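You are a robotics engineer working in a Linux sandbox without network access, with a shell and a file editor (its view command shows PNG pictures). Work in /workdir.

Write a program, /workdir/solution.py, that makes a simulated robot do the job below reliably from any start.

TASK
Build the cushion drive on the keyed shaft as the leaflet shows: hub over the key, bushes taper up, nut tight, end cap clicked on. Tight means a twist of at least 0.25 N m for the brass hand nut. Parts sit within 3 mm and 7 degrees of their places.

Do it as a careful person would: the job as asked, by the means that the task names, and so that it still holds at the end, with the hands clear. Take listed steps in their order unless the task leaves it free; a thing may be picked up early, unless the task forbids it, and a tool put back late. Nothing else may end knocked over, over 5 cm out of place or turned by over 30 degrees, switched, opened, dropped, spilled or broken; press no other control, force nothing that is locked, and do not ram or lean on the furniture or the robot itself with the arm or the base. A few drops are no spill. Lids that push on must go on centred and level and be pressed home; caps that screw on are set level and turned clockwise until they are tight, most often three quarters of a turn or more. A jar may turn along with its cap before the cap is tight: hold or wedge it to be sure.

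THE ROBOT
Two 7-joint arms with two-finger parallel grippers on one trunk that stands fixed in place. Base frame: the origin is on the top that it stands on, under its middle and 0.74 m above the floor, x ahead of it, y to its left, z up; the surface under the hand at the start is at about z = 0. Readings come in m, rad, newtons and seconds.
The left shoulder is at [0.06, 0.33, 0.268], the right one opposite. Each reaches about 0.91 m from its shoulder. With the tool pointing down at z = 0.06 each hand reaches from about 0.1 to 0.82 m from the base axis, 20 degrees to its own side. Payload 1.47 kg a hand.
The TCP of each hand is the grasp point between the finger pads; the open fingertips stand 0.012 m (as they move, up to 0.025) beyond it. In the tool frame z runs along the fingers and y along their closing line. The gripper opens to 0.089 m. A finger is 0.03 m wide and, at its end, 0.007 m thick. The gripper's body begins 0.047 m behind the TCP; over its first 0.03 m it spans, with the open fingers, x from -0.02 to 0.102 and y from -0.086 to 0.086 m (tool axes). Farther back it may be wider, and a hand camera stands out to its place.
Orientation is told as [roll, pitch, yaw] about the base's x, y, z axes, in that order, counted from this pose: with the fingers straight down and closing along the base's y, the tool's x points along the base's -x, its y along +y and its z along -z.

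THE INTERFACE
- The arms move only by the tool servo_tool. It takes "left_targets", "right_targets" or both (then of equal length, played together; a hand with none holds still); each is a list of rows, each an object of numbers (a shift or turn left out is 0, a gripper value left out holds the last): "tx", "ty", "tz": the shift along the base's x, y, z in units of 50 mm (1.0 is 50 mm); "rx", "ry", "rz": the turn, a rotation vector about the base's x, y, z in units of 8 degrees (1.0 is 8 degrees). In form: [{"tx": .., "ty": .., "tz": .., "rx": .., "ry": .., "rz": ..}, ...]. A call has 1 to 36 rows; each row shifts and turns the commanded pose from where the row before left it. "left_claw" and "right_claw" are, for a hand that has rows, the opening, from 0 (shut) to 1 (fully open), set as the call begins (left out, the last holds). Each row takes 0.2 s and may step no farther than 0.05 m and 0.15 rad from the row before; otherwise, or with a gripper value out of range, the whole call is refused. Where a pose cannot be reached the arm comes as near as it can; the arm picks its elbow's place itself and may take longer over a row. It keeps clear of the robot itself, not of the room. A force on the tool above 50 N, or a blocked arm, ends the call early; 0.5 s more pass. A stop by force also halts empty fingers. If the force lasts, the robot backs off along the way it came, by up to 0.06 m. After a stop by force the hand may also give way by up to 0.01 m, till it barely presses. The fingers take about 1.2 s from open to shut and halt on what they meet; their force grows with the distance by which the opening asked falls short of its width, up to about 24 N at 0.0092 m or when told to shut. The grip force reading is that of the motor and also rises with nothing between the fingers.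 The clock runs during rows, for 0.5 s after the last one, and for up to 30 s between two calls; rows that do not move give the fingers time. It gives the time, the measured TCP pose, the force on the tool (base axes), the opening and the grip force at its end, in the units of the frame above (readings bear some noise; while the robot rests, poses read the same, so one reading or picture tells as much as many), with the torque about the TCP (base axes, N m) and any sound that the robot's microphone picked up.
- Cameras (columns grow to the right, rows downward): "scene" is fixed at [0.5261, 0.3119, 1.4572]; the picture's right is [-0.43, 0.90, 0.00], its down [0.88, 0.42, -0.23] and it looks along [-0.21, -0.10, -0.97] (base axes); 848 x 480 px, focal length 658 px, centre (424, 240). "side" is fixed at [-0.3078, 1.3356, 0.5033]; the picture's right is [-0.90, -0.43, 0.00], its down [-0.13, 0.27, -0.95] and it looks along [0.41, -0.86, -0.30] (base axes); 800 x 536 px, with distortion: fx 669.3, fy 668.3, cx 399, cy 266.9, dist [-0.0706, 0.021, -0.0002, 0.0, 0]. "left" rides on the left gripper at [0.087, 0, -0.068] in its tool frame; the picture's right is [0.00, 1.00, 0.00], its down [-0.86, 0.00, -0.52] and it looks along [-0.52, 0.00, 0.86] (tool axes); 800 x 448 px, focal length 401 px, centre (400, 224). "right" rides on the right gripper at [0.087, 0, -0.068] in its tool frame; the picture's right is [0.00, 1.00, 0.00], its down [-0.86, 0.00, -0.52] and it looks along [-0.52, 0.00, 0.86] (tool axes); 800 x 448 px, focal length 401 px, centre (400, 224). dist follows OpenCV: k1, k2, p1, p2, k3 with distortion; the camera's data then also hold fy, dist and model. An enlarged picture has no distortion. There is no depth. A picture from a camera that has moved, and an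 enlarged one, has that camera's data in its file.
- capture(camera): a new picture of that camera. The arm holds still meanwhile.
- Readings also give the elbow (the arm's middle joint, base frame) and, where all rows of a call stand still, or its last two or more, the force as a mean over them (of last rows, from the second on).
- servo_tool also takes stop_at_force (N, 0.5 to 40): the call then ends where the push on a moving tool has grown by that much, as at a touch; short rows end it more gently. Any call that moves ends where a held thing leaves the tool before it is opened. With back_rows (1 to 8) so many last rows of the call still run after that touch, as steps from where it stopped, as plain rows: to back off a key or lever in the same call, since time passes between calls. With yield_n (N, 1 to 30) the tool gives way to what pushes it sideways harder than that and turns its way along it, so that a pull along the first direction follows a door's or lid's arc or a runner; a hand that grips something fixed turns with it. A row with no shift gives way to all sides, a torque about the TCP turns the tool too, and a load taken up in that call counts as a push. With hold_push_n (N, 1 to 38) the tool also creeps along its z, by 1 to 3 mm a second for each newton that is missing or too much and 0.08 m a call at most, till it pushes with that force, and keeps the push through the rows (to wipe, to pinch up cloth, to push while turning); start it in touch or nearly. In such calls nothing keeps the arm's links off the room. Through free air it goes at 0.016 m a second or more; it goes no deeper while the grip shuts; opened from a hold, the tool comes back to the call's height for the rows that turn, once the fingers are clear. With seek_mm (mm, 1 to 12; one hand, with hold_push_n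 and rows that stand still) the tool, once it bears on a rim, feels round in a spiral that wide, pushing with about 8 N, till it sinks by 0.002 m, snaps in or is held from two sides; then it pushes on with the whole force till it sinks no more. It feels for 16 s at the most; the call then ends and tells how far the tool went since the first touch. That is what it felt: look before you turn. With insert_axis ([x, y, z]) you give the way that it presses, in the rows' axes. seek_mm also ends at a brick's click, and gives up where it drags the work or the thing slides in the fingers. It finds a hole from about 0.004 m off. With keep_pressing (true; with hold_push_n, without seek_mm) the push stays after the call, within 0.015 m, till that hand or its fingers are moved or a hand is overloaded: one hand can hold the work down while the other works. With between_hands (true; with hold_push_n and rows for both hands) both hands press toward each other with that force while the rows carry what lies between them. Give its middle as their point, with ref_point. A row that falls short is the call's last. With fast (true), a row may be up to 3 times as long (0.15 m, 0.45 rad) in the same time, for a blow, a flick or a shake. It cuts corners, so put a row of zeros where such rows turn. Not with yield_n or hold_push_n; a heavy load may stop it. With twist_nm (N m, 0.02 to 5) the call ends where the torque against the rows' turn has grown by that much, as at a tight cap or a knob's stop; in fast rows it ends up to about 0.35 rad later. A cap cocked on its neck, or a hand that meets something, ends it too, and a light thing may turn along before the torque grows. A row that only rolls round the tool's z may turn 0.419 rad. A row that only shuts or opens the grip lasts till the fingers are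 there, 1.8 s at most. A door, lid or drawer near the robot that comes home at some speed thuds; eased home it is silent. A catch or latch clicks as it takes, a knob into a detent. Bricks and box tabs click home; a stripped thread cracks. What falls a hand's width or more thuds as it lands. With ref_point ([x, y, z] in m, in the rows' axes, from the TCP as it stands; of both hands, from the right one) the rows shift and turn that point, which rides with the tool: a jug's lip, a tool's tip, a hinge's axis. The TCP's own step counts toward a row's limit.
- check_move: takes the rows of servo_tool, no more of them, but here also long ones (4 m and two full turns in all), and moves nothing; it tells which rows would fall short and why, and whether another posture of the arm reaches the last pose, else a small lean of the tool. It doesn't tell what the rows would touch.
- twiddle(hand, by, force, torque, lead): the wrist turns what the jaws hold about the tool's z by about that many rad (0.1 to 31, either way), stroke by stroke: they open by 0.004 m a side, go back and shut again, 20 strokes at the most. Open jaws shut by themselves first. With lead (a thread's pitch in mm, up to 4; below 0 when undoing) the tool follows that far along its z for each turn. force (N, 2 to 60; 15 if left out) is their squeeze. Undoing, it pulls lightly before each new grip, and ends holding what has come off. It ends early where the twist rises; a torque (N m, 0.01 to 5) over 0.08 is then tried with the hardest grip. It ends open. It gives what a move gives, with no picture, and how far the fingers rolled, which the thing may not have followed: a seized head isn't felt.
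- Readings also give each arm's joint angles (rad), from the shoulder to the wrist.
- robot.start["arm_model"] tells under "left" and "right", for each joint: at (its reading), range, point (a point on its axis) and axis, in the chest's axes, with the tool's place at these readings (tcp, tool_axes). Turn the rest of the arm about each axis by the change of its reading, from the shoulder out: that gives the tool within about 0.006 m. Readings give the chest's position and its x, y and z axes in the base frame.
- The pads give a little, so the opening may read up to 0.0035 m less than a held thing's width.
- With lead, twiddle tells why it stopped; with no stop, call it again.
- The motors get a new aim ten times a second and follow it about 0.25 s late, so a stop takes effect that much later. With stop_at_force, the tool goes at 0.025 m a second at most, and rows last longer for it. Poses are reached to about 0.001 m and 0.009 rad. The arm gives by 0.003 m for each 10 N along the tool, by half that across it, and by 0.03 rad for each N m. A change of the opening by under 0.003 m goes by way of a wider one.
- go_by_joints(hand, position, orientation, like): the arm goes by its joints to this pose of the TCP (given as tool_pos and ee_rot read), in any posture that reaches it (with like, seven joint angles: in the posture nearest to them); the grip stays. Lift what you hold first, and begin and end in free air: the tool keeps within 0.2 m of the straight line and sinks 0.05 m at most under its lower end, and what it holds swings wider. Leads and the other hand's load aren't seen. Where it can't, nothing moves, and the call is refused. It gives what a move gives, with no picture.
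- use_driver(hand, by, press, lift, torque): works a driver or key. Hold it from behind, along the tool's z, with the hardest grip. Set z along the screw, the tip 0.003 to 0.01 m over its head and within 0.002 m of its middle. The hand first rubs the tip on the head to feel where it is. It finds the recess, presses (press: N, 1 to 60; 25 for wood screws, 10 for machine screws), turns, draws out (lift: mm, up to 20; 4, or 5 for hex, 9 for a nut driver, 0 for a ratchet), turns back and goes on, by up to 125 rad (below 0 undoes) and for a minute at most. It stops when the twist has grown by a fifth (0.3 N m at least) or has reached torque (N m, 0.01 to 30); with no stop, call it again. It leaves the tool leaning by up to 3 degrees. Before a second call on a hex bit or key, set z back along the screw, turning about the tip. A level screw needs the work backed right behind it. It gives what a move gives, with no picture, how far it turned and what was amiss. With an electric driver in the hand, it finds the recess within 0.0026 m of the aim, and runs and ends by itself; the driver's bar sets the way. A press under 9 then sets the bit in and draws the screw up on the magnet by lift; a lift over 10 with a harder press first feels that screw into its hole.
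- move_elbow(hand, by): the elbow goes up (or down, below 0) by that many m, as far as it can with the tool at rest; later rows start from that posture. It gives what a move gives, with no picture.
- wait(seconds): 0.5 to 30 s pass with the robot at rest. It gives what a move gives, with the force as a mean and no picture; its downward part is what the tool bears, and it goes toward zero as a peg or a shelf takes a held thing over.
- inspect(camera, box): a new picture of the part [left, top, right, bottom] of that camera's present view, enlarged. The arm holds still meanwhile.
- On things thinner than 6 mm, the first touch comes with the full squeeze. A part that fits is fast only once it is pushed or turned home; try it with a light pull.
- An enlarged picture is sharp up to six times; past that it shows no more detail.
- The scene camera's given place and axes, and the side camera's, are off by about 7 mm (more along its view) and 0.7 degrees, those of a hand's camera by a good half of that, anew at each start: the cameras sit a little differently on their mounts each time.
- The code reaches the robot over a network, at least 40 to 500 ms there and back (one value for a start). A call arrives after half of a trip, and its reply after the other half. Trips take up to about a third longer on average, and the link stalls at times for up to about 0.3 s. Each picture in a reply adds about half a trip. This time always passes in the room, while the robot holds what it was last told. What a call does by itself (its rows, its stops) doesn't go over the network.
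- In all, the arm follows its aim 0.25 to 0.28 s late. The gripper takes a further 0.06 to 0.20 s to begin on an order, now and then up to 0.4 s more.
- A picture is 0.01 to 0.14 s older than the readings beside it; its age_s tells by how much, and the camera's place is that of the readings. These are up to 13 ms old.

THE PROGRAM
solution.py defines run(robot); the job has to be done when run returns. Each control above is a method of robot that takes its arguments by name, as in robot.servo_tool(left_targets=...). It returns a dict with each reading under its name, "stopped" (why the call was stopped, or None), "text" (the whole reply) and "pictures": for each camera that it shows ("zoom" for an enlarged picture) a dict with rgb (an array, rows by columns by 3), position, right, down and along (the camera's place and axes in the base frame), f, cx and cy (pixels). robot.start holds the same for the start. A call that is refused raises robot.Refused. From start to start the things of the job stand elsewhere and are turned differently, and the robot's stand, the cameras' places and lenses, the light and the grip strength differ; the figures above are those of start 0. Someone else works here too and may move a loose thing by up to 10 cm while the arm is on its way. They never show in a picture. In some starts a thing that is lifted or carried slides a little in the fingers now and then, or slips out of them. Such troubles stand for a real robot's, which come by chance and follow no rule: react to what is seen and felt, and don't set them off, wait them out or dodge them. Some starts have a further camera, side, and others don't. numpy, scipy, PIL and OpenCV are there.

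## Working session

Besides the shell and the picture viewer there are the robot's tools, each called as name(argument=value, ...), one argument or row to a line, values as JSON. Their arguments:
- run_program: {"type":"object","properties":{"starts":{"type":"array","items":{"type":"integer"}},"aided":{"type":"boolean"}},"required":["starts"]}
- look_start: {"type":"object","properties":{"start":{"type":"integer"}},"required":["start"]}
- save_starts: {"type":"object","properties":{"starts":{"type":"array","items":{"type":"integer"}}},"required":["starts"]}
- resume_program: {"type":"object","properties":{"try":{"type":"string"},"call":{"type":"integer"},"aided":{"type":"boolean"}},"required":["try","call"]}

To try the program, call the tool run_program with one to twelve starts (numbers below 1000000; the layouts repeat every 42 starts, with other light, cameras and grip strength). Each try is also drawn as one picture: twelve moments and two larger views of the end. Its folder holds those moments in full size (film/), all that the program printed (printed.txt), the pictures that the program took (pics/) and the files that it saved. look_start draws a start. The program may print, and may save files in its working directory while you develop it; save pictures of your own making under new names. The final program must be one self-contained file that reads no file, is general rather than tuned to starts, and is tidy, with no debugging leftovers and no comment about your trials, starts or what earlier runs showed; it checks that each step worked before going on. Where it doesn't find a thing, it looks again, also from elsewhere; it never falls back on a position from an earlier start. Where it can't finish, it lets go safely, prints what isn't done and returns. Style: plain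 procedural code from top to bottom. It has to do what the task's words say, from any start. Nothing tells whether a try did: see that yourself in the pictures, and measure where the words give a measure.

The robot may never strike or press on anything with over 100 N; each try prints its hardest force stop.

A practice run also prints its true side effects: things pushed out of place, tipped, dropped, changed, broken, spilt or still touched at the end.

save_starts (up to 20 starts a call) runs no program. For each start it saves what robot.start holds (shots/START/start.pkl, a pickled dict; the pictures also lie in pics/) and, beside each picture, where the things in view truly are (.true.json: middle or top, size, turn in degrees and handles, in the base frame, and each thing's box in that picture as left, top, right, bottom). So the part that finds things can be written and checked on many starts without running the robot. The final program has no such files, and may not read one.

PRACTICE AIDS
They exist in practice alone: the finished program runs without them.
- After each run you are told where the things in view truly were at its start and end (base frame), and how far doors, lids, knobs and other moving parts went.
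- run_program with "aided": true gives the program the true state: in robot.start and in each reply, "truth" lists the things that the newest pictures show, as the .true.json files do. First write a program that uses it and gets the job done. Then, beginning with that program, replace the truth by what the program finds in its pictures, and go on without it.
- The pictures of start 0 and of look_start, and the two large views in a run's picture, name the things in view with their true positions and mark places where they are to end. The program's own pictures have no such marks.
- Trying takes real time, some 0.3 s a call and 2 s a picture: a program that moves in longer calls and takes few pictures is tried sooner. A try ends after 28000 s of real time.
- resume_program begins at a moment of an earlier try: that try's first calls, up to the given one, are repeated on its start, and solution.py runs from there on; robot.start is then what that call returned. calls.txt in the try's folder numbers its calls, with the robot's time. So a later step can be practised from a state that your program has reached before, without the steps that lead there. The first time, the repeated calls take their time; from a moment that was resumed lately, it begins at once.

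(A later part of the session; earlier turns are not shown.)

```bash
cd /workdir/dev; cat src/10_shapes.py src/20_vision.py
```

```text
"""Build the cushion drive: hub, pins, bushes, sleeve, pulley, washer, spacer, nut and cap."""
import re

import cv2
import numpy as np
from scipy import ndimage
from scipy.optimize import least_squares
from scipy.spatial.transform import Rotation

MM = 0.001
UP = np.array([0.0, 0.0, 1.0])

# ---------------------------------------------------------------- shapes

# Outlines of the turned parts: (radius, height) in mm, up the outside and down the bore.
OUTLINE = {
    "shaft": [(0, 16), (20, 16), (20, 26.3), (10, 26.3), (10, 95), (8.5, 96.5), (4.6, 96.5), (4.6, 125.5),
              (3.9, 126), (3.9, 128.4), (0, 128.4)],
    "hub": [(10.3, 0), (52.8, 0), (52.8, 7.8), (17, 8), (17, 45.9), (16.4, 46.5), (11.3, 46.5), (10.3, 45.4)],
    "pin": [(0, 0), (3.7, 0), (4.9, 1.2), (4.9, 7.4), (9, 7.4), (9, 11.2), (6, 11.4), (6, 34.3), (4.8, 35.5),
            (0, 35.5)],
    "bush": [(7, 0.1), (11, 0.1), (11, 17), (9, 21), (6.8, 21), (6.3, 20.5), (6.3, 0.9)],
    "sleeve": [(17.3, 0.3), (26, 0.3), (26, 4), (21, 4), (21, 37.2), (20.4, 37.8), (18.2, 37.8), (17.3, 37)],
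    "pulley": [(23.5, 0), (64.6, 0), (65.6, 1.2), (65.6, 3.5), (58.5, 9.7), (65.6, 16), (65.6, 18), (26.9, 18),
               (26.9, 32), (26, 33), (21.3, 32.8), (21.3, 2.2)],
    "washer": [(11.6, 0), (26, 0), (26, 7.4), (25.4, 8), (11.3, 8), (10.3, 7), (10.3, 1.3)],
    "spacer": [(12.5, 0), (14.6, 0), (15.9, 1.4), (15.9, 16.5), (15.4, 17), (11.2, 17), (10.3, 16), (10.3, 2.8)],
    "nut": [(5.9, 0), (13.6, 0), (14, 4.2), (19.8, 4.2), (19.8, 16.4), (5.7, 16.4), (5.1, 15.8), (5.1, 0.8)],
    "cap": [(5.8, 0), (9.5, 0), (9.5, 13.5), (5.6, 16.7), (0, 16.7), (0, 12), (5.1, 12), (5.1, 0.8)],
    "stand": [(0, 0), (64, 0), (64, 12), (47, 14), (47, 140), (58, 160), (58, 320), (0, 320)],
    "post": [(0, 0), (50, 0), (50, 45), (40, 45), (40, 95), (0, 95)],
    "pole": [(0, 0), (18, 0), (18, 500), (0, 500)],
}
HEIGHT = {kind: max(z for _, z in line) * MM for kind, line in OUTLINE.items()}
RADIUS = {kind: max(r for r, _ in line) * MM for kind, line in OUTLINE.items()}
EITHER_WAY = ("washer", "spacer")
# The six holes of hub and pulley: radius, chamfer and height of their face, in mm.
HOLES = {"hub": (5.2, 0.6, 8), "pulley": (11.7, 0.1, 18)}
HOLE_CIRCLE = 0.042
HOLE_ANGLES = np.radians(np.arange(30, 360, 60))
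# In the leaflet's order: the height of each part's foot when it is home, and where it first has to fit.
SEAT = {"hub": 0.0277, "pin": 0.0283, "bush": 0.0395, "sleeve": 0.0357, "pulley": 0.0397, "washer": 0.0742,
        "spacer": 0.0822, "nut": 0.108, "cap": 0.120}
ENTRY = {"hub": 0.0965, "pin": 0.0357, "bush": 0.0638, "sleeve": 0.0742, "pulley": 0.0735, "washer": 0.0965,
         "spacer": 0.0965, "nut": 0.1284, "cap": 0.1284}
# Fixtures are boxes (low corner, high corner) in their own frames; the wall's frame is at the shaft.
BOXES = {
    "shaft": np.array([[-65, -75, 0], [65, 75, 16]]) * MM,
    "rack": np.array([[-18, -148.5, 0], [18, 148.5, 14.5]]) * MM,
    "leaflet": np.array([[0, -210, 5], [150, 210, 302]]) * MM,
    "stand": np.array([[-100, -35, 0], [0, 35, 55]]) * MM,
    "post": np.array([[-135, -32, 82], [64, 32, 112]]) * MM,
    "wall": np.array([[460, -1500, 0], [800, 1500, 1500]]) * MM,
}
SCREWS = np.array([[x, y, 17] for x in (-53, 53) for y in (-63, 63)]) * MM
CELL, RIM = 0.25, 75
# The gripper's palm, body, control box, camera, camera stalk and wrist, in the tool frame.
BODY = np.array([[[-20, -48, -77], [20, 48, -47]], [[-36, -50, -170], [36, 50, -77]],
                 [[-58, -20, -116], [-30, 20, -80]], [[74, -14, -96], [108, 14, -60]],
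                 [[36, -8, -125], [80, 8, -88]], [[-48, -48, -300], [48, 48, -170]]]) * MM


def unit(vector):
    return vector / (np.linalg.norm(vector, axis=-1, keepdims=True) + 1e-12)


def turn(vector):
    return Rotation.from_rotvec(vector).as_matrix()


def turn_between(first, second):
    return Rotation.from_matrix(second @ np.swapaxes(first, -1, -2)).as_rotvec()


def wrap(angle, period=2 * np.pi):
    return (angle + period / 2) % period - period / 2


def level(angle):
    return np.stack([np.cos(angle), np.sin(angle), 0 * np.asarray(angle)], -1)


def heading(vector):
    return np.arctan2(vector[..., 1], vector[..., 0])


def make_thing(kind, place, axes=np.eye(3)):
    """A thing's frame lies in the middle of its foot, with z along its axis."""
    return {"kind": kind, "p": np.array(place, float), "R": axes}


def middle(thing):
    return thing["p"] + thing["R"][:, 2] * HEIGHT[thing["kind"]] / 2


def flipped(thing):
    """A part end for end."""
    return {**thing, "p": 2 * middle(thing) - thing["p"], "R": thing["R"] * [1, -1, -1]}


def tilt_of(thing):
    return np.arccos(np.clip(thing["R"][2, 2], -1, 1))


def corners(low, high):
    return np.stack(np.meshgrid(*np.column_stack([low, high])), -1).reshape(-1, 3)


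def distance_table(kind):
    """Signed distance to a part's outline over (height, radius)."""
    line = np.array(OUTLINE[kind], float)
    line[line[:, 0] == 0, 0] = -2
    size = ((line.max(0) + [RIM, 2 * RIM]) / CELL).astype(int)
    solid = np.zeros(size[::-1], np.uint8)
    cv2.fillPoly(solid, [np.round((line + [0, RIM]) / CELL).astype(np.int32)], 1)
    return (ndimage.distance_transform_edt(1 - solid) - ndimage.distance_transform_edt(solid) + solid) * CELL * MM


DISTANCE = {kind: distance_table(kind) for kind in OUTLINE}


def box_distance(points, low, high):
    out = np.maximum(low - points, points - high)
    return np.linalg.norm(np.maximum(out, 0), axis=-1) + np.minimum(out.max(-1), 0)


def distance_to(thing, points):
    """Signed distance from points to a thing."""
    kind = thing["kind"]
    local = (points - thing["p"]) @ thing["R"]
    if kind not in OUTLINE:
        return box_distance(local, *BOXES[kind])
    table = DISTANCE[kind]
    radius = np.hypot(local[..., 0], local[..., 1])
    row = np.clip((local[..., 2] / MM + RIM) / CELL + 0.5, 0, table.shape[0] - 1).astype(int)
    column = np.minimum(radius / MM / CELL + 0.5, table.shape[1] - 1).astype(int)
    distance = table[row, column]
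    if kind in HOLES:
        angle = wrap(heading(local) - HOLE_ANGLES[0], np.pi / 3)
        off = np.hypot(radius * np.cos(angle) - HOLE_CIRCLE, radius * np.sin(angle))
        distance = np.maximum(distance, (HOLES[kind][0] + HOLES[kind][1] / 2) * MM - off)
    if kind in BOXES:
        distance = np.minimum(distance, box_distance(local, *BOXES[kind]))
    return distance


def ring(radius, height, centre=(0, 0, 0)):
    """Points and tangents of a level circle, sizes in mm."""
    angle = np.linspace(0, 2 * np.pi, int(np.clip(radius * 4, 20, 72)), endpoint=False)
    return np.hstack([(level(angle) * radius + UP * height) * MM + centre, level(angle + np.pi / 2)])


def stroke(start, end, count):
    """Points and tangents of a straight edge."""
    start, end = np.array(start, float), np.array(end, float)
    points = start + (np.arange(count)[:, None] + 0.5) / count * (end - start)
    return np.hstack([points, np.tile(unit(end - start), (count, 1))])


def frame_edges(ends, count):
    return [stroke(ends[i - 1], ends[i], count) for i in range(len(ends))]


def fixed_edges(kind):
    """The creases of a thing, as points and tangents in its own frame."""
    edges = [ring(r, z) for r, z in OUTLINE.get(kind, []) if r > 0]
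    if kind in HOLES:
        radius, chamfer, face = HOLES[kind]
        for centre in level(HOLE_ANGLES) * HOLE_CIRCLE:
            edges += [ring(radius + chamfer, face, centre), ring(radius, face - chamfer, centre)]
    if kind in BOXES:
        (x0, y0, z0), (x1, y1, z1) = BOXES[kind]
        if kind == "leaflet":
            edges += frame_edges([(x0, y0, z0), (x0, y1, z0), (x0, y1, z1), (x0, y0, z1)], 60)
        else:
            edges += frame_edges([(x0, y0, z1), (x1, y0, z1), (x1, y1, z1), (x0, y1, z1)], 30)
    if kind == "shaft":
        edges += [ring(r, 0, screw) for screw in SCREWS for r in (2.3, 4.3)]
    return np.vstack(edges)


EDGES = {kind: fixed_edges(kind) for kind in {**OUTLINE, **BOXES}}


def outline_edges(thing, eye):
    """Creases and silhouette lines of a thing as seen from a point, in the base frame."""
    seen_from = (eye - thing["p"]) @ thing["R"]
    away, bearing = np.hypot(*seen_from[:2]), heading(seen_from)
    edges = [EDGES[thing["kind"]]]
    line = np.array(OUTLINE.get(thing["kind"], [(0, 0)])) * MM
    for (r0, z0), (r1, z1) in zip(line[:-1], line[1:]):
        if z1 - z0 > 3 * MM:
            cosine = (r0 + (r1 - r0) / (z1 - z0) * (seen_from[2] - z0)) / (away + 1e-9)
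            if abs(cosine) < 0.9:
                for side in level(bearing + np.array([-1, 1]) * np.arccos(cosine)):
                    count = int(min((z1 - z0) / (1.2 * MM), 24))
                    edges.append(stroke(side * r0 + UP * z0, side * r1 + UP * z1, count))
    edges = np.vstack(edges)
    return edges[:, :3] @ thing["R"].T + thing["p"], edges[:, 3:] @ thing["R"].T


def tip_reach(width):
    """How far the fingertips stand beyond the TCP at this opening."""
    return -0.030 + np.sqrt(0.055 ** 2 - (width / 2 - 0.009) ** 2)


def finger_boxes(width):
    """Pads, finger backs and links as boxes in the tool frame."""
    half, tip = width / 2, tip_reach(width)
    boxes = np.array([[[-0.015, half, tip - 0.045], [0.015, half + 0.007, tip]],
                      [[-0.012, half + 0.005, tip - 0.06], [0.012, half + 0.014, tip - 0.012]],
                      [[-0.015, half + 0.004, tip - 0.075], [0.015, half + 0.024, tip - 0.042]],
                      [[-0.008, half + 0.01, tip - 0.095], [0.008, half / 1.25 + 0.051, tip - 0.06]]])
    return np.vstack([boxes, np.sort(boxes * [1, -1, 1], axis=1)])


# ---------------------------------------------------------------- seeing

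# What is known so far: newest readings, commanded poses, camera mounts, things on the bench.
STATE = {"mount": {camera: np.zeros(6) for camera in ("left", "right", "scene")}}
RAY_STEPS = np.r_[0.7, 1.4, 2.2, 3.2, 4.5, np.arange(6, 30, 2), np.arange(30, 150, 4)] * MM


def gradients(image):
    """The products of an image's gradients, xx, xy and yy, summed over its channels."""
    image = cv2.GaussianBlur(image, (0, 0), 0.6)
    gx, gy = (np.atleast_3d(cv2.Scharr(image, -1, *order, scale=1 / 32)) for order in ((1, 0), (0, 1)))
    return np.dstack([(gx * gx).sum(2), (gx * gy).sum(2), (gy * gy).sum(2)])


def make_view(picture, hand, tool, width):
    """A picture with its camera, the tool's pose and the colour gradients."""
    lab = cv2.cvtColor(picture["rgb"].astype(np.float32) / 255, cv2.COLOR_RGB2Lab)
    axes = Rotation.from_matrix(np.column_stack([picture[key] for key in ("right", "down", "along")]))
    return {"rgb": picture["rgb"], "hand": hand, "tool": tool, "width": width, "f": picture["f"],
            "centre": np.array([picture["cx"], picture["cy"]]) - 0.5,
            "given": (np.array(picture["position"]), axes.as_matrix()),
            "tensor": gradients(lab * np.float32([1, 1.6, 1.6]))}


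def camera_of(view, mount=None):
    """The camera's true place and axes: as given, put right by the measured mount."""
    mount = STATE["mount"][view["hand"]] if mount is None else mount
    eye, axes = view["given"]
    return eye + axes @ mount[:3], axes @ turn(mount[3:])


def project(view, points, mount=None):
    eye, axes = camera_of(view, mount)
    local = (points - eye) @ axes
    return local[..., :2] / np.maximum(local[..., 2:], 1e-3) * view["f"] + view["centre"]


def in_picture(view, pixels, border=3):
    return np.all((pixels > border) & (pixels < np.array(view["rgb"].shape[1::-1]) - 1 - border), axis=-1)


def sample(image, pixels):
    """The image at pixels of any shape."""
    flat = pixels.reshape(-1, 2).astype(np.float32)
    padded = np.vstack([flat, np.zeros((-len(flat) % 1024, 2), np.float32)]).reshape(-1, 1024, 2)
    values = cv2.remap(image, padded, None, cv2.INTER_LINEAR)
    return values.reshape(-1, *image.shape[2:])[:len(flat)].reshape(*pixels.shape[:-1], *image.shape[2:])


def behind_fingers(view, points):
    place, axes = view["tool"]
    eye = (camera_of(view)[0] - place) @ axes
    rays = ((points - place) @ axes - eye)[..., None, None, :] + 1e-9
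    cuts = (finger_boxes(view["width"] + MM) - eye) / rays
    enter, leave = cuts.min(-2).max(-1), cuts.max(-2).min(-1)
    return np.any((enter < leave) & (enter < 1) & (leave > 0), axis=-1)


def visible(view, points, blockers):
    """Which points the camera sees past the fingers and these things."""
    seen = in_picture(view, project(view, points)) & ~behind_fingers(view, points)
    rays = points[:, None] + unit(camera_of(view)[0] - points)[:, None] * RAY_STEPS[:, None]
    for thing in blockers:
        seen[seen] = distance_to(thing, rays[seen]).min(1) > -0.2 * MM
    return seen


def visible_edges(view, thing, blockers=()):
    """Points of a thing's visible edges, their pixels and their normals in the picture."""
    points, tangents = outline_edges(thing, camera_of(view)[0])
    seen = visible(view, points, [thing, *blockers])
    points, pixels = points[seen], project(view, points[seen])
    along = unit(project(view, points + tangents[seen] * 1e-4) - pixels)
    return points, pixels, along[:, ::-1] * [1, -1]


def edge_strength(view, pixels, normals):
    """From 0 to 1: how clearly the picture shows an edge with this normal."""
    xx, xy, yy = np.moveaxis(sample(view["tensor"], pixels), -1, 0)
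    nx, ny = normals[..., 0], normals[..., 1]
    across = np.maximum(nx * nx * xx + 2 * nx * ny * xy + ny * ny * yy, 0)
    strength = np.maximum(np.sqrt(across) - np.sqrt(np.maximum(xx + yy - across, 0)), 0)
    return strength / (strength + 4)


def match(views, thing, blockers=()):
    """The mean strength of a thing's edges in each view; nan where too little of it is seen."""
    scores = []
    for view in views:
        _, pixels, normals = visible_edges(view, thing, blockers)
        scores.append(edge_strength(view, pixels, normals).mean() if len(pixels) >= 25 else np.nan)
    return np.array(scores)


def sweep(views, thing, shifts, blockers=()):
    """The thing moved by that one of the shifts which lays its edges best on the pictures."""
    total = np.zeros(len(shifts))
    for view in views:
        points, pixels, normals = visible_edges(view, thing, blockers)
        if len(points) >= 25:
            few = slice(None, None, 1 + len(points) // 160)
            total += edge_strength(view, project(view, points[few] + shifts[:, None]), normals[few]).mean(1)
    return {**thing, "p": thing["p"] + shifts[total.argmax()]}


def grid(reach, step, axes=np.eye(3)[:2]):
    """Shifts over a square or cube along the given axes, the smallest first."""
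    ticks = np.arange(-round(reach / step), round(reach / step) + 1) * step
    shifts = np.stack(np.meshgrid(*[ticks] * len(axes)), -1).reshape(-1, len(axes)) @ np.array(axes)
    return shifts[np.argsort(np.linalg.norm(shifts, axis=1), kind="stable")]


def refine(views, thing, play, blockers=(), axes=np.eye(3), widths=(2.5, 1.5, 1.0, 1.0)):
    """Fit a thing's pose to the nearest edges. play: how far it may shift and turn along the axes."""
    offsets = np.arange(-6, 6.01, 0.25)
    play, moved = np.maximum(play, 1e-6), np.zeros(6)
    pivot = middle(thing) if thing["kind"] in OUTLINE else thing["p"]
    for width in widths:
        slopes, errors, weights = [], [], []
        for view in views:
            points, pixels, normals = visible_edges(view, thing, blockers)
            if len(points) < 10:
                continue
            profile = edge_strength(view, pixels[:, None] + offsets[:, None] * normals[:, None], normals[:, None])
            smooth = ndimage.gaussian_filter1d(profile, 2, axis=1, mode="nearest")
            peaks = (smooth > np.roll(smooth, 1, 1)) & (smooth >= np.roll(smooth, -1, 1)) & (abs(offsets) < 6)
            worth = peaks * profile ** 2 * np.exp(-0.5 * (offsets / width) ** 2)
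            motions = [np.tile(a, (len(points), 1)) for a in axes.T] + [np.cross(a, points - pivot) for a in axes.T]
            slopes.append(np.stack([((project(view, points + m * 1e-5) - pixels) * normals).sum(1) / 1e-5
                                    for m in motions], 1))
            errors.append(offsets[worth.argmax(1)])
            weights.append(worth.max(1))
        if not slopes:
            break
        slopes, errors, weights = np.vstack(slopes), np.hstack(errors), np.hstack(weights)
        step = np.zeros(6)
        for _ in range(3):
            weighted = slopes.T * weights / (1 + ((errors - slopes @ step) / (0.7 * width)) ** 2)
            step = np.linalg.solve(weighted @ slopes + np.diag(play ** -2.0), weighted @ errors - moved / play ** 2)
        moved += step
        rotation, shift = turn(axes @ step[3:]), axes @ step[:3]
        thing = {**thing, "p": pivot + shift + rotation @ (thing["p"] - pivot), "R": rotation @ thing["R"]}
        pivot = pivot + shift
    return thing
```

```bash
cd /workdir/dev; cat src/30_find.py
```

```text
# ---------------------------------------------------------------- finding

SHOULDER = {"left": np.array([0.06, 0.33, 0.0]), "right": np.array([0.06, -0.33, 0.0])}
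MAP_CORNER, MAP_CELL, MAP_SIZE = np.array([-0.2, -0.8]), 0.002, (500, 850)
COLOUR = {"hub": "grey", "pin": "grey", "washer": "grey", "bush": "red", "sleeve": "bronze", "pulley": "blue",
          "spacer": "black", "nut": "yellow", "cap": "yellow"}
# The tone of the bench top in white light: logarithms of red and blue over green, and of the brightness.
WOOD = np.float32([0.22, -0.29, 4.7])
# Parts about as high as wide look much alike standing and lying; a fit has to be this good to rule out the other.
SQUAT, SQUAT_SURE = ("bush", "spacer", "cap"), 0.66
BORDER = 0.2
ON_BENCH = np.array([0.003, 0.003, 0, 0, 0, 0.1])
FREE = np.array([0.003, 0.003, 0.003, 0.1, 0.1, 0.1])


def ramp(value, start, end):
    return np.clip((value - start) / (end - start), 0, 1).astype(np.float32)


def colours(view):
    """Maps from 0 to 255 of each colour, judged against the bench top's own."""
    if "colours" not in view:
        log = np.log(cv2.GaussianBlur(view["rgb"], (0, 0), 0.6).astype(np.float32) + 6)
        tone = np.dstack([log[..., 0] - log[..., 1], log[..., 2] - log[..., 1], log.mean(2)])
        few = tone[::4, ::4].reshape(-1, 3)
        warm = np.vstack([few[np.all((few > [0.05, -0.65, 3.9]) & (few < [0.6, -0.08, 5.5]), axis=1)], WOOD])
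        warmth = warm[:, 0] - warm[:, 1]
        red, blue, light = np.moveaxis(tone - np.median(warm[warmth > np.percentile(warmth, 85) - 0.15], 0), 2, 0)
        cool = (blue - red) / 0.5
        maps = {
            "bench": ramp(np.hypot(red, blue), 0.22, 0.12) * ramp(light, -1.0, -0.6),
            "grey": ramp(cool, 0.2, 0.5) * ramp(cool, 1.6, 1.3) * ramp(light, -1.0, -0.6) * ramp(blue, 0, 0.1),
            "slate": ramp(cool, 1.2, 1.5) * ramp(cool, 3.2, 2.8) * ramp(light, -1.4, -1.0),
            "blue": ramp(cool, 2.4, 3.0),
            "red": ramp(red, 0.25, 0.5) * ramp(blue + red / 2, -0.1, 0.1),
            "bronze": ramp(blue, -0.1, -0.3) * ramp(red, 0.0, 0.12),
            "yellow": ramp(blue + red, -0.2, -0.35) * ramp(red, 0.2, 0.08),
            "black": ramp(light, -0.55, -0.9) * ramp(abs(red), 0.45, 0.3) * ramp(cool, 1.7, 1.4)}
        view["colours"] = {name: (255 * share).astype(np.uint8) for name, share in maps.items()}
    return view["colours"]


def open_pixels(view, things):
    """1 where the picture shows neither the fingers nor one of these things."""
    place, axes = view["tool"]
    hulls = [corners(low - 2 * MM, high + 2 * MM) @ axes.T + place for low, high in finger_boxes(view["width"])]
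    for thing in things:
        kind = thing["kind"]
        rings = [ring(r + 1, z)[::2, :3] for r, z in OUTLINE.get(kind, [])]
        pieces = [np.vstack(pair) for pair in zip(rings, rings[1:])]
        if kind in BOXES and kind != "shaft":
            pieces.append(corners(BOXES[kind][0] - 1.5 * MM, BOXES[kind][1] + 1.5 * MM))
        hulls += [piece @ thing["R"].T + thing["p"] for piece in pieces]
    mask = np.ones(view["rgb"].shape[:2], np.uint8)
    eye, lens = camera_of(view)
    for hull in hulls:
        ahead = hull[(hull - eye) @ lens[:, 2] > 0.01]
        if len(ahead) > 2:
            cv2.fillConvexPoly(mask, cv2.convexHull(project(view, ahead).astype(np.int32)), 0)
    return mask


def colour_map(views, masks, colour, height):
    """How much of a colour the views agree on over the bench, on a level at this height."""
    total, count = np.zeros(MAP_SIZE, np.float32), np.full(MAP_SIZE, 12, np.float32)
    for view, mask in zip(views, masks):
        eye, axes = camera_of(view)
        lens = np.array([[view["f"], 0, view["centre"][0]], [0, view["f"], view["centre"][1]], [0, 0, 1]])
        warp = lens @ axes.T @ np.column_stack([[0, MAP_CELL, 0], [MAP_CELL, 0, 0], np.r_[MAP_CORNER, height] - eye])
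        rows, columns = np.indices(MAP_SIZE, np.float32, sparse=True)
        depth = np.float32(warp[2, 0]) * columns + np.float32(warp[2, 1]) * rows + np.float32(warp[2, 2])
        near = (depth > 0.05) * np.minimum(view["f"] / 1340 / np.maximum(depth, 0.05), 1) ** 2
        for target, image in ((total, colours(view)[colour] * mask), (count, 255 * mask)):
            target += near * cv2.warpPerspective(image, warp, MAP_SIZE[::-1],
                                                 flags=cv2.INTER_LINEAR | cv2.WARP_INVERSE_MAP)
    return total / count


def best_spots(level_map, inside, outside, count, least):
    """The places where the map is set inside one shape and clear in another: (score, place)."""
    kernel = inside / inside.sum() - outside / outside.sum()
    score = cv2.filter2D(level_map, -1, kernel.astype(np.float32))
    rows, columns = np.nonzero((score == ndimage.maximum_filter(score, 11)) & (score > least))
    spots = [(score[r, c], np.r_[MAP_CORNER + MAP_CELL * np.array([r, c]), 0]) for r, c in zip(rows, columns)]
    return sorted(spots, key=lambda spot: -spot[0])[:count]


def kernel_points(reach):
    ticks = np.arange(-round(reach / MAP_CELL), round(reach / MAP_CELL) + 1) * MAP_CELL
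    return np.stack(np.meshgrid(ticks, ticks, [0], indexing="ij"), -1)[:, :, 0]


def views_of(views, point, count=4):
    """The nearest views that show a point."""
    showing = [view for view in views if in_picture(view, project(view, point), 12)
               and not behind_fingers(view, point)]
    return sorted(showing, key=lambda view: np.linalg.norm(camera_of(view)[0] - point) / view["f"])[:count]


def find_fixture(views, kind, yaws, lean=0.0):
    """Find the shaft's plate, the rack or the leaflet by its footprint, then by its edges."""
    low, high = BOXES[kind]
    if kind == "leaflet":
        high = high * [0.4, 1, 0]
    masks = [open_pixels(view, []) for view in views]
    level_map = colour_map(views, masks, "slate" if kind == "shaft" else "grey", high[2])
    spots = []
    for yaw in yaws:
        local = kernel_points(np.hypot(*high[:2]) + 0.02) @ turn(UP * yaw)
        distance = box_distance(local, low - UP, high + UP)
        border = (distance > 0.004) & (distance < 0.018) & ((local[..., 0] < high[0]) | (kind != "leaflet"))
        spots += [(score, place, yaw) for score, place in best_spots(level_map, distance < 0, border, 30, 0.3)]
    found = []
    for score, place, yaw in sorted(spots, key=lambda spot: -spot[0]):
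        if len(found) < 4 and all(np.linalg.norm(place - thing["p"]) > 0.04 for thing in found):
            thing = make_thing(kind, place, turn(UP * yaw) @ turn([0, lean, 0]))
            for shifts in (grid(0.012, 0.0015), grid(0.07, 0.001, thing["R"].T[1:2])) * 2:
                thing = sweep(views, thing, shifts)
            thing = refine(views, thing, np.array([0.005, 0.005, 0, 0, 0, 0.05]), widths=(5, 4, 3, 2, 1.5))
            found.append({**thing, "merit": score * np.nansum(match(views, thing))})
    return max(found, key=lambda thing: thing["merit"], default=None)


def measure_mount(hand, views, shaft):
    """Measure how a hand's camera sits on its mount from the plate's screws; gives the shaft's pose too."""
    sightings = []
    for view in views:
        seen = refine([view], sweep([view], shaft, grid(0.012, 0.0007)), FREE, widths=(4, 3, 2, 1.5, 1))
        for number, screw in enumerate(SCREWS @ seen["R"].T + seen["p"]):
            if visible(view, ring(5, 0.5, screw)[:, :3], [seen]).all():
                shifts = grid(0.0012, 0.0001)
                inner, outer = (sample(view["rgb"][..., 1].astype(np.float32),
                                       project(view, ring(radius, 0, screw)[:, :3] + shifts[:, None])).mean(1)
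                                for radius in (1.75, 3.25))
                if (outer - inner).max() > 15:
                    sightings.append((view, number, project(view, screw + shifts[(outer - inner).argmax()])))

    def placed(x):
        return make_thing("shaft", shaft["p"] + [x[6], x[7], 0], turn(UP * x[8]) @ shaft["R"])

    def errors(x):
        screws = SCREWS @ placed(x)["R"].T + placed(x)["p"]
        return np.hstack([project(view, screws[number], x[:6]) - pixel for view, number, pixel in sightings]
                         + [x[:3] / 0.02, x[3:6] / 0.04])

    if len(sightings) < 9:
        return None
    fit = least_squares(errors, np.r_[STATE["mount"][hand], 0, 0, 0], loss="cauchy", f_scale=0.5, x_scale=0.001)
    if np.median(abs(fit.fun)) > 0.5:
        return None
    STATE["mount"][hand] = fit.x[:6]
    return placed(fit.x)


def darkness(views, thing, points):
    """How dark points given in a thing's frame look, as a mean over those in sight; points are (set, n, 3)."""
    total, count = np.zeros(len(points)), np.full(len(points), 1e-6)
    points = points @ thing["R"].T + thing["p"]
    for view in views:
        seen = visible(view, points.reshape(-1, 3), [thing]).reshape(points.shape[:2])
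        light = np.log(sample(view["rgb"], project(view, points)).mean(-1) + 20)
        if seen.any():
            total += ((np.median(light[seen]) - light) * seen).sum(1)
            count += seen.sum(1)
    return total / count


def face_the_key(views, thing):
    """Turn the frame of the shaft or the hub so that x points to its key or keyway."""
    if thing["kind"] == "shaft":
        angles = np.radians(np.arange(0, 360, 90))
        patch = np.array([(13, y, z) for y in (-1, 0, 1) for z in (35, 45, 55, 62)] + [(11.7, 0, 66)])
    else:
        angles = np.radians(np.arange(0, 360, 60))
        patch = np.array([(x, y, 46.6) for x in (12, 12.6, 13.2) for y in (-2, -1, 0, 1, 2)])
    points = np.array([patch * MM @ turn(UP * angle).T for angle in angles])
    return {**thing, "R": thing["R"] @ turn(UP * angles[darkness(views, thing, points).argmax()])}


def ends_agree(view, cap):
    """From 0 to 1: whether those ends of the cap that face the camera look dark where it is open, else plain."""
    agreement = 1.0
    for height, outward, hollow in ((0, -1, 1), (HEIGHT["cap"], 1, 0)):
        if outward * unit(camera_of(view)[0] - cap["p"]) @ cap["R"][:, 2] > 0.5:
            centre, rim = (np.median(sample(view["rgb"], project(view, points @ cap["R"].T + cap["p"])).mean(1))
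                           for points in (ring(radius, height / MM)[:, :3] for radius in (2.5, 7.5)))
            agreement -= abs(ramp(np.log((rim + 6) / (centre + 6)), 0.15, 0.45) - hollow)
    return agreement


def merit(views, thing, blockers=()):
    """From 0 to 1: how well the pictures bear a part out, by its edges and by its colour."""
    line = np.array(OUTLINE[thing["kind"]], float)
    skin = np.vstack([ring(*spot)[::2, :3] for spot in (line[:-1] + line[1:]) / 2]) @ thing["R"].T + thing["p"]
    scores = []
    for view, edges in zip(views, match(views, thing, blockers)):
        seen = visible(view, skin, [thing, *blockers])
        if seen.any() and edges > 0:
            tint = sample(colours(view)[COLOUR[thing["kind"]]], project(view, skin[seen])).mean() / 255
            ends = 0.6 + 0.4 * ends_agree(view, thing) if thing["kind"] == "cap" else 1
            scores.append(edges * min(tint / 0.35, 1) * ends)
    return np.mean(sorted(scores)[len(scores) // 3:]) if scores else 0.0


def resting(kind, spot, tilt, yaw, floor=0.0):
    """A part that rests with its middle over a spot, its axis tilted toward a heading."""
    axes = turn(UP * yaw) @ turn([0, tilt, 0])
    line = np.array(OUTLINE[kind]) * MM
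    lowest = (line[:, 1] * np.cos(tilt) - line[:, 0] * np.sin(tilt)).min() if tilt else 0.0
    foot = np.asarray(spot) - axes[:, 2] * HEIGHT[kind] / 2
    return make_thing(kind, [foot[0], foot[1], floor - lowest], axes)


def things_near(things, point, reach=0.12):
    return [thing for thing in things if thing["kind"] in BOXES or np.linalg.norm(middle(thing) - point) < reach]


def floor_at(spot, things):
    """The height of what a part over this spot rests on."""
    floors = [0.0]
    for thing in things:
        kind = thing["kind"]
        if kind in ("shaft", "rack") and distance_to(thing, spot * [1, 1, 0] + UP * 0.005) < 0:
            floors.append(BOXES[kind][1, 2])
        if kind in HOLES and tilt_of(thing) < 0.1 and np.linalg.norm((spot - thing["p"])[:2]) < RADIUS[kind]:
            floors.append(thing["p"][2] + HOLES[kind][2] * MM)
    return max(floors)


def polish(views, pose, play, blockers):
    pose = refine(views, pose, play, blockers)
    return {**pose, "merit": merit(views, pose, blockers)}


def fit_standing(views, kind, spot, things):
    """The best pose of a part that stands near a spot, either way up."""
    blockers, floor = things_near(things, spot), floor_at(spot, things)
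    poses = [resting(kind, spot, 0, 0, floor)]
    if kind not in EITHER_WAY:
        poses.append(resting(kind, spot, np.pi, 0, floor))
    if floor and kind == "pin":
        poses.append(resting(kind, spot, 0, 0, floor - 0.0074))
    fits = []
    for pose in poses:
        pose = sweep(views, pose, grid(0.007, 0.001), blockers)
        if kind in HOLES:
            turned = [{**pose, "R": turn(UP * yaw) @ pose["R"]} for yaw in np.radians(np.arange(0, 60, 4))]
            pose = max(turned, key=lambda each: np.nansum(match(views[:2], each)))
        fits.append(polish(views, pose, ON_BENCH, blockers))
    return max(fits, key=lambda pose: pose["merit"] + 0.02 * pose["R"][2, 2])


def free_shifts(part, shifts, things):
    """Those of the shifts that don't put a part into another thing, or else the first alone."""
    skin = EDGES[part["kind"]][::5, :3] @ part["R"].T + part["p"]
    for thing in things:
        free = distance_to(thing, skin + shifts[:, None]).min(1) > -0.001
        shifts = shifts[free] if free.any() else shifts[:1]
    return shifts


def fit_fallen(views, kind, spot, things):
    """The best pose of a part that lies or leans near a spot."""
    blockers, fits = things_near(things, spot), []
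    close = [thing for thing in blockers if distance_to(thing, spot + UP * 0.005) < HEIGHT[kind] + 0.01]
    for tilt in np.radians([97, 55, 125] if kind == "pin" else [90, 45]):
        lying = abs(np.cos(tilt)) < 0.2
        if lying or (len(views) > 1 and min(distance_to(thing, spot + UP * 0.005) for thing in blockers) < 0.015):
            poses = [resting(kind, spot, tilt, yaw, lying * floor_at(spot, things))
                     for yaw in np.radians(np.arange(0, 360, 15))]
            poses = [sweep(views, pose, free_shifts(pose, grid(0.009, 0.0015), close)) for pose in poses]
            for pose in sorted(poses, key=lambda pose: -np.nansum(match(views, pose)))[:3]:
                if not lying:
                    pose = sweep(views, pose, grid(0.005, 0.00125, np.eye(3)), blockers)
                    pose = refine(views, pose, FREE * 2, blockers, widths=(4, 3, 2))
                fits.append(polish(views, pose, ON_BENCH if lying else FREE, blockers))
    return max(fits, key=lambda pose: pose["merit"])


def likely_spots(views, kind, things):
    """Spots on the bench that have a part's colour and size, the likeliest first."""
    radius, height = RADIUS[kind], HEIGHT[kind]
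    masks = [open_pixels(view, things) for view in views]
    bench = cv2.blur(colour_map(views, masks, "bench", 0) + colour_map(views, masks, "slate", 0.016),
                     (int(radius / MM) + 31,) * 2)
    away = np.linalg.norm(kernel_points(radius + 0.022), axis=-1)
    searches = [(0.008 if kind == "hub" else min(height / 2, radius), radius, max(radius, height / 2) + 0.007)]
    if kind == "pin":
        searches += [(height / 2, 0.007, 0.022), (height, 0.006, 0.013)]
    spots = [spot for level_height, inside, outside in searches
             for spot in best_spots(colour_map(views, masks, COLOUR[kind], level_height) * (bench > 0.25),
                                    away < inside, abs(away - outside) < 0.003, 40, 0.12)]
    spots = [spot for _, spot in sorted(spots, key=lambda spot: -spot[0])]
    for rack in [thing for thing in things if thing["kind"] == "rack" and kind == "pin"]:
        for along in np.arange(-0.12, 0.13, 0.04):
            spot = rack["p"] + rack["R"][:, 1] * along
            pin = sweep(views_of(views, spot), make_thing(kind, spot + UP * 0.0074),
                        np.arange(-0.02, 0.02, 0.001)[:, None] * rack["R"][:, 1], [rack])
            if merit(views_of(views, spot), pin, [rack]) > 0.35:
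                spots.insert(0, pin["p"] * [1, 1, 0])
    inward = next(thing for thing in things if thing["kind"] == "wall")["R"][:, 0]
    brink = min(foot @ inward for foot in SHOULDER.values()) - 0.1
    return [spot for spot in spots if spot @ inward > brink and views_of(views, spot)
            and min(np.linalg.norm(spot - foot) for foot in SHOULDER.values()) < 0.69]


def search_view(view, kind, things):
    """A view with the borders of a part's colour drawn in and the edges of these things rubbed out."""
    borders = gradients(colours(view)[COLOUR[kind]] * np.float32(BORDER))
    mask = np.ones(view["rgb"].shape[:2], np.uint8)
    for thing in things:
        _, pixels, normals = visible_edges(view, thing, things)
        along = normals[:, ::-1] * [1, -1] * (3.5 if thing["kind"] in ("hub", "pulley", *BOXES) else 1.5)
        cv2.polylines(mask, np.stack([pixels - along, pixels + along], 1).round().astype(np.int32), False, 0, 2)
    return {**view, "tensor": (view["tensor"] + borders) * mask[..., None]}


def fit_perched(views, kind, carrier, things):
    """The best poses of a part that stands or lies on top of another thing."""
    blockers, views = things_near(things, carrier["p"]), views_of(views, carrier["p"], 3)
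    spots = grid(0.15, 0.002) + carrier["p"] * [1, 1, 0]
    floor = BOXES[carrier["kind"]][1, 2] if carrier["kind"] in BOXES else floor_at(carrier["p"], [carrier])
    spots = spots[distance_to(carrier, spots + UP * (floor - 0.002)) < 0.006]
    for thing in blockers:
        spots = spots[distance_to(thing, spots + UP * (floor + 0.008)) > 0.005]
    if not views or not len(spots):
        return []
    turns = [(0, 0), (180, 0)] + [(97 if kind == "pin" else 90, yaw) for yaw in range(0, 360, 15)]
    spot = spots.mean(0)
    poses = [sweep(views, resting(kind, spot, *angles, floor), spots - spot) for angles in np.radians(turns)]
    poses = sorted(poses, key=lambda pose: -np.nansum(match(views, pose)))[:6]
    return [polish(views, refine(views, pose, FREE, blockers, widths=(3, 2)), FREE, blockers) for pose in poses]


def fit_on_bench(views, kind, count, things):
    """Poses for up to count parts of a kind at the likeliest spots of the bench."""
    spots, found = likely_spots(views, kind, things), []
    for fit, tries in ((fit_standing, 3 * count + 4), (fit_fallen, count + 5)):
        tried = []
        for spot in spots:
            sure = [part for part in found if part["merit"] > (SQUAT_SURE if kind in SQUAT else 0.5)]
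            if len(sure) >= count or len(tried) >= tries:
                break
            if (all(np.linalg.norm((spot - other)[:2]) > 0.008 for other in tried)
                    and all(np.linalg.norm((middle(part) - spot)[:2]) > RADIUS[kind] + 0.008 for part in sure)):
                tried.append(spot)
                found.append(fit(views_of(views, spot), kind, spot, things))
    return found


def best_parts(found, things):
    """Those of the fitted poses that are borne out and lie in nothing else, the most certain first."""
    parts = []
    for part in sorted(found, key=lambda part: -part["merit"]):
        inside = np.array([0.4, 0.6, 0.8])[:, None] * HEIGHT[part["kind"]] * part["R"][:, 2] + part["p"]
        if part["merit"] > 0.2 and all(distance_to(thing, inside).min() > 0.0025 for thing in things + parts):
            parts.append(part)
    return parts


def fit_on_seat(views, seat, things):
    """The best pose of a part on the axis of its seat: home, or caught higher up."""
    blockers = things_near(things, seat["p"])
    heights = np.arange(-0.002, ENTRY[seat["kind"]] + 0.002 - seat["p"][2], 0.0005)[:, None] * UP
    poses = [polish(views, seat, np.array([0.0005, 0.0005, 0, 0, 0, 0.05]), blockers)]
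    for axis in [0 * UP, *level(np.radians(np.arange(0, 360, 45)))][:1 if len(views) < 2 else 9]:
        pose = sweep(views, {**seat, "R": turn(axis * 0.2) @ seat["R"]}, heights)
        if axis.any() or pose["p"][2] > seat["p"][2] + 0.0025:
            pose = polish(views, pose, FREE if len(views) > 1 else 0 * FREE, blockers)
            if pose["p"][2] > seat["p"][2] + 0.0025 and pose["merit"] > poses[0]["merit"] + 0.02:
                poses.append({**pose, "seated": False})
    return max(poses, key=lambda pose: pose["merit"])
```

```bash
cd /workdir/dev; cat src/40_arm.py
```

```text
# ---------------------------------------------------------------- moving

DOWN, AT_ZERO = np.diag([1.0, -1.0, -1.0]), np.diag([-1.0, 1.0, -1.0])
CAMERA = np.array([0.087, 0.0, -0.068])
OPEN, SAFE_HEIGHT = 0.089, 0.21
# How far the arm gives for each newton, along the tool's axes.
GIVE = np.array([0.00015, 0.00015, 0.0003])
# The steps in which a way by the joints is checked.
JOINT_STEP = np.array([0.05] * 6 + [0.13])
OTHER = {"left": "right", "right": "left"}
OUTWARD = {"left": 1, "right": -1}


def call(name, **arguments):
    """Use one of the robot's controls and keep its readings; a held part goes along with its hand."""
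    reply = getattr(STATE["robot"], name)(**arguments)
    if "left_tool_pos" in reply:
        before = {hand: tool_pose(hand) for hand in SHOULDER}
        STATE["reading"] = reply
        for hand, part in STATE["held"].items():
            part.update(carried(part, before[hand], tool_pose(hand)))
    for sound in re.findall("snap|pop", str(reply.get("heard"))):
        STATE["snapped"] = sound == "snap" and STATE["step"] == "cap"
    return reply


def carried(part, before, after):
    """Where a held part is after the tool has gone from one pose to another."""
    rotation = after[1] @ before[1].T
    return {**part, "p": after[0] + rotation @ (part["p"] - before[0]), "R": rotation @ part["R"]}


def reading(hand, name):
    return np.array(STATE["reading"][f"{hand}_{name}"])


def tool_pose(hand):
    return reading(hand, "tool_pos"), Rotation.from_euler("xyz", reading(hand, "ee_rot")).as_matrix() @ AT_ZERO


def tool_axes(yaw, pitch=0.0):
    """Fingers down, the camera's side toward a heading, pitched about the closing line."""
    return turn(UP * yaw) @ turn([0, pitch, 0]) @ DOWN


def raised(pose, by=0.0, least=0.0):
    place = pose[0] + UP * by
    return place + UP * max(least - place[2], 0), pose[1]


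def backed(pose, by):
    return pose[0] - pose[1][:, 2] * by, pose[1]


def look(camera):
    """A picture from a camera, once the arms have come to rest."""
    call("wait", seconds=0.5)
    picture, hand = call("capture", camera=camera)["pictures"][camera], "right" if camera == "right" else "left"
    return make_view(picture, camera, tool_pose(hand), reading(hand, "width"))


def forward(hand, joints):
    """Tool places and axes, joint points and joint axes for rows of joint angles."""
    model, chest = STATE["robot"].start["arm_model"][hand], np.array(STATE["reading"]["chest position"])
    rotation, shift, points, axes = np.tile(np.eye(3), (len(joints), 1, 1)), chest, [], []
    for angle, point, axis in zip((joints - model["at"]).T, np.array(model["point"]), unit(np.array(model["axis"]))):
        points.append(rotation @ point + shift)
        axes.append(rotation @ axis)
        rotation = rotation @ turn(angle[:, None] * axis)
        shift = points[-1] - rotation @ point
    return (rotation @ model["tcp"] + shift, rotation @ np.array(model["tool_axes"]).T,
            np.stack(points, 1), np.stack(axes, 1))


def inverse(hand, places, axes, near=None):
    """Elbow-up joint angles for rows of tool poses, and how far each stays inside the joints' ranges."""
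    low, high = np.array(STATE["robot"].start["arm_model"][hand]["range"]).T
    joints = np.tile([0, -0.2, 0, 1.4, 0, 1.6, 0] if near is None else near, (len(places), 1))
    if near is None:
        senses = np.sign(forward(hand, joints[:1])[3][0, :, 2])
        bearing = heading(places - 0.27 * axes[:, :, 2] - SHOULDER[hand])
        joints[:, 0] = senses[0] * bearing
        joints[:, 6] = senses[6] * wrap(heading(np.cross(UP, axes[:, :, 1])) - bearing)
    ease = np.array([1, 1, 0.3, 1, 1, 1, 1])
    for _ in range(25):
        now, now_axes, points, spins = forward(hand, joints)
        error = np.hstack([places - now, 0.3 * turn_between(now_axes, axes)])
        if abs(error).max() < 1e-4:
            break
        slopes = np.concatenate([np.cross(spins, now[:, None] - points), 0.3 * spins], 2) * ease[:, None]
        damped = slopes.transpose(0, 2, 1) @ slopes + 1e-3 * np.eye(6)
        step = (slopes @ np.linalg.solve(damped, error[..., None]))[..., 0] * ease
        step /= np.maximum(abs(step).max(1, keepdims=True) / 0.4, 1)
        joints = np.clip(joints + step, low - 0.2, high + 0.2)
    room = np.minimum(joints - low, high - joints).min(1)
    return joints, np.where(abs(error).max(1) < 0.001, room, -1.0)


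def joints_for(hand, pose, near=None):
    joints, room = inverse(hand, pose[0][None], pose[1][None], near)
    return joints[0] if room[0] > (0 if near is None else -1) else None


def box_points(low, high, spacing):
    """Points on the faces of a box."""
    ticks = [np.linspace(a, b, 1 + int(np.ceil((b - a) / spacing))) for a, b in zip(low, high)]
    points = np.stack(np.meshgrid(*ticks), -1).reshape(-1, 3)
    return points[box_distance(points, low, high) > -1e-9]


def finger_points(width):
    return np.vstack([box_points(*box, spacing * MM) for box, spacing in zip(finger_boxes(width), (5, 7, 10, 12) * 2)])


BODY_POINTS = np.vstack([box_points(*box, spacing * MM) for box, spacing in zip(BODY, (10, 25, 14, 14, 16, 34))])


def hand_points(*widths):
    """Points on the hand in the tool frame, with the fingers at each of these openings."""
    return np.vstack([BODY_POINTS] + [finger_points(width) for width in widths])


def bounds(thing):
    """The low and the high corner of a box round a thing, in the base frame."""
    kind = thing["kind"]
    ends = [corners(*BOXES[kind])] if kind in BOXES else []
    if kind in OUTLINE:
        ends.append(corners([-RADIUS[kind], -RADIUS[kind], 0], [RADIUS[kind], RADIUS[kind], HEIGHT[kind]]))
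    ends = np.vstack(ends) @ thing["R"].T + thing["p"]
    return ends.min(0), ends.max(0)


def clearance(points, places, axes, things):
    """For rows of tool poses: the least distance of points on the tool from the things and the bench top."""
    points = points @ axes.transpose(0, 2, 1) + places[:, None]
    gap = points[..., 2].min(1) + 0.002
    points = points.reshape(-1, 3)
    for thing in things:
        low, high = bounds(thing)
        near = np.nonzero(np.all((points > low - 0.03) & (points < high + 0.03), axis=1))[0]
        np.minimum.at(gap, near * len(gap) // len(points), distance_to(thing, points[near]))
    return gap


def settle(hand, goal, exact=True):
    """Note where the arm is now aimed; tells whether it got to the goal without a stop."""
    place, axes = tool_pose(hand)
    arrived = (np.linalg.norm(place - goal[0]) < 0.008 and np.linalg.norm(turn_between(axes, goal[1])) < 0.035
               and not STATE["reading"]["stopped"])
    force = reading(hand, "force")
    give = axes @ (GIVE * (force @ axes)) * (np.linalg.norm(force) > 4)
    STATE["aim"][hand] = goal if arrived and exact else (place - give, axes)
    return arrived


def rows_through(hand, poses, speed):
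    """Rows of the servo that lead straight from pose to pose."""
    (place, axes), rows = STATE["aim"][hand], []
    for goal, goal_axes in poses:
        shift, spin = goal - place, turn_between(axes, goal_axes)
        count = int(np.ceil(max(np.linalg.norm(shift) / (0.2 * speed), np.linalg.norm(spin) / 0.14, 1)))
        row = np.r_[shift / 0.05, np.degrees(spin) / 8] / count
        rows += [dict(zip(("tx", "ty", "tz", "rx", "ry", "rz"), row.tolist()))] * count
        place, axes = goal, goal_axes
    return rows


def within_reach(hand, pose):
    """Whether the arm would get from here to a pose, give or take a little."""
    text = call("check_move", **{hand + "_targets": rows_through(hand, [pose], 0.2)})["text"]
    return all(float(metres) < 0.0025 for metres in re.findall(r"short by ([\d.]+) m", text))


def move(hand, poses, speed=0.2, width=None, **options):
    """Move the tool straight from pose to pose; tells whether it got to the last."""
    rows = rows_through(hand, poses, speed)
    if width is not None:
        options[hand + "_claw"] = float(min(width / OPEN, 1))
    for first in range(0, len(rows), 36):
        if call("servo_tool", **{hand + "_targets": rows[first:first + 36]}, **options)["stopped"]:
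            break
    return settle(hand, poses[-1], "hold_push_n" not in options)


def ease_to(hand, goal, tolerance, point=0 * UP):
    """Go gently to a pose, aiming off till a point of the tool is in place; tells whether nothing was in the way."""
    aim = goal
    for _ in range(4):
        if not move(hand, [aim], stop_at_force=7):
            return False
        place, axes = tool_pose(hand)
        miss = goal[0] - place + (goal[1] - axes) @ point
        if np.linalg.norm(miss * [1, 1, 0.5]) < tolerance:
            break
        aim = (aim[0] + miss, aim[1])
    return True


def set_fingers(hand, width):
    move(hand, [STATE["aim"][hand]], width=width)
    return reading(hand, "width")


def swing(hand, *stations):
    """The tool's places and axes on the straight way through sets of joint angles."""
    legs = [np.linspace(first, last, 2 + int((abs(last - first) / JOINT_STEP).max()))[1:]
            for first, last in zip(stations, stations[1:])]
    return forward(hand, np.vstack([stations[0], *legs]))[:2]


def ways_to(hand, goal, height, detours):
    """Ways by the joints from over here to over a goal: the straight one and, if asked, some by a point aside."""
    first = joints_for(hand, raised(tool_pose(hand), least=height), reading(hand, "joint angles"))
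    last = joints_for(hand, raised(goal, least=height))
    if first is None or last is None:
        return []
    points = []
    if detours:
        place, axes = forward(hand, (first + last)[None] / 2)[:2]
        shifts = np.repeat(grid(0.18, 0.06), 3, 0)
        turns = turn(np.resize([0, 1.1, -1.1], (len(shifts), 1)) * UP)
        points, room = inverse(hand, place + shifts, turns @ axes, (first + last) / 2)
        points = points[(room > 0.1) & (points[:, 3] < 2.8)]
    return [swing(hand, first, last)] + [swing(hand, first, point, last) for point in points]


def way_length(way):
    """How long a way is. Turning and height count too, and what leads over the drive counts many times."""
    places, axes = way
    steps = np.linalg.norm(np.diff(places[:, :2], axis=0), axis=1)
    for shaft in known("shaft"):
        away = np.linalg.norm(((places[1:] + places[:-1]) / 2 - shaft["p"])[:, :2], axis=1)
        steps *= 1 + 8 * ramp(away, 0.08, 0.04)
    turning = np.linalg.norm(turn_between(axes[:-1], axes[1:]), axis=1).sum()
    return steps.sum() + 0.08 * turning + 0.3 * places[:, 2].min()


def keeps_clear(way, points, things, margin):
    """Whether a way keeps a margin from the things or, near its ends, most of the room that there is."""
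    places, axes = way
    gaps = clearance(points, places[[0, -1]], axes[[0, -1]], things)
    near_ends = gaps - 0.3 * abs(gaps) + 0.1 * np.linalg.norm(places[:, None] - places[[0, -1]], axis=2)
    least = np.minimum(near_ends.min(1), margin)
    return all(np.all(clearance(points[::step], places, axes, things) >= least) for step in (9, 1))


def find_way(hand, goal, heights, points, things, margin, detours):
    """The poses of the shortest clear way from over here to over a goal; None where there is none."""
    ways = (way for height in heights for way in ways_to(hand, goal, height, detours))
    for way in sorted(ways, key=way_length) if detours else ways:
        if keeps_clear(way, points, things, margin):
            return list(zip(*way))
    return None


def wrist_height(axes):
    """The height of the TCP at which the arm's wrist, which hangs low on a leaning tool, passes over the shaft."""
    return HEIGHT["shaft"] + 0.065 + 0.247 * axes[..., 2, 2] + 0.076 * np.hypot(axes[..., 0, 2], axes[..., 1, 2])


def lowered(way, points, things, margin):
    """A way let down toward the bench wherever nothing stands under it."""
    places, axes = map(np.array, zip(*way))
    heights, free = places[:, 2].copy(), np.r_[False, np.ones(len(way) - 2, bool), False]
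    for drop in np.arange(0.01, 0.2, 0.01):
        sunk = places - UP * drop
        free &= (clearance(points, sunk, axes, things) > margin) & (clearance(points, sunk, axes, []) > 0.04)
        free &= sunk[:, 2] > wrist_height(axes)
        heights[free] = sunk[free, 2]
    heights = ndimage.maximum_filter1d(heights, 3)
    heights = (heights - 0.03 * abs(np.subtract.outer(*[np.arange(len(way))] * 2))).max(1)
    return list(zip(places * [1, 1, 0] + UP * np.minimum(heights, places[:, 2])[:, None], axes))


def go_by_joints(hand, way):
    """Swing to the end of a way by the joints; where the robot refuses that, the servo follows the way."""
    place, axes = way[-1]
    angles = Rotation.from_matrix(axes @ AT_ZERO).as_euler("xyz")
    joints = inverse(hand, place[None], axes[None])[0][0]
    try:
        call("go_by_joints", hand=hand, position=place.tolist(), orientation=angles.tolist(), like=joints.tolist())
    except STATE["robot"].Refused:
        return move(hand, way)
    return settle(hand, way[-1], exact=False)


def travel(hand, pose, width=OPEN):
    """Bring an empty hand to a pose, over all that stands on the bench; the other hand makes way."""
    points, things = hand_points(width), STATE["things"]
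    if (clearance(points, pose[0][None], pose[1][None], things)[0] < 0
            or any(np.linalg.norm(pose[0] - place) < 0.05 for place in STATE["barred"][hand])):
        return False
    search = hand, pose, np.arange(SAFE_HEIGHT, 0.4, 0.02), points, things, 0.03
    straight = find_way(*search, detours=False)
    way = straight or find_way(*search, detours=True)
    if not way:
        return False
    if STATE["parked"][OTHER[hand]] is False:
        park(OTHER[hand])
    STATE["parked"][hand] = False
    if way[0][0][2] > reading(hand, "tool_pos")[2] + 0.005:
        move(hand, way[:1])
    if not (go_by_joints if straight else move)(hand, way):
        if STATE["reading"]["stopped"]:
            STATE["barred"][hand].append(pose[0])
        return False
    if way[-1][0][2] > pose[0][2] + 0.001 or abs(reading(hand, "width") - width) > 0.004:
        return move(hand, [pose], width=width)
    return True


def park(hand):
    """Swing an arm out to its own side, as far as there is room."""
    STATE["parked"][OTHER[hand]], other = True, STATE["parked"][OTHER[hand]]
    bearings = OUTWARD[hand] * np.radians([90, 60, 30, 0, -30])
    arrived = any(travel(hand, (SHOULDER[hand] + level(bearing) * distance + UP * 0.42, tool_axes(bearing)))
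                  for bearing, distance in zip(bearings, (0.44, 0.3, 0.25, 0.24, 0.24)))
    STATE["parked"].update({hand: arrived, OTHER[hand]: other})
    return arrived
```

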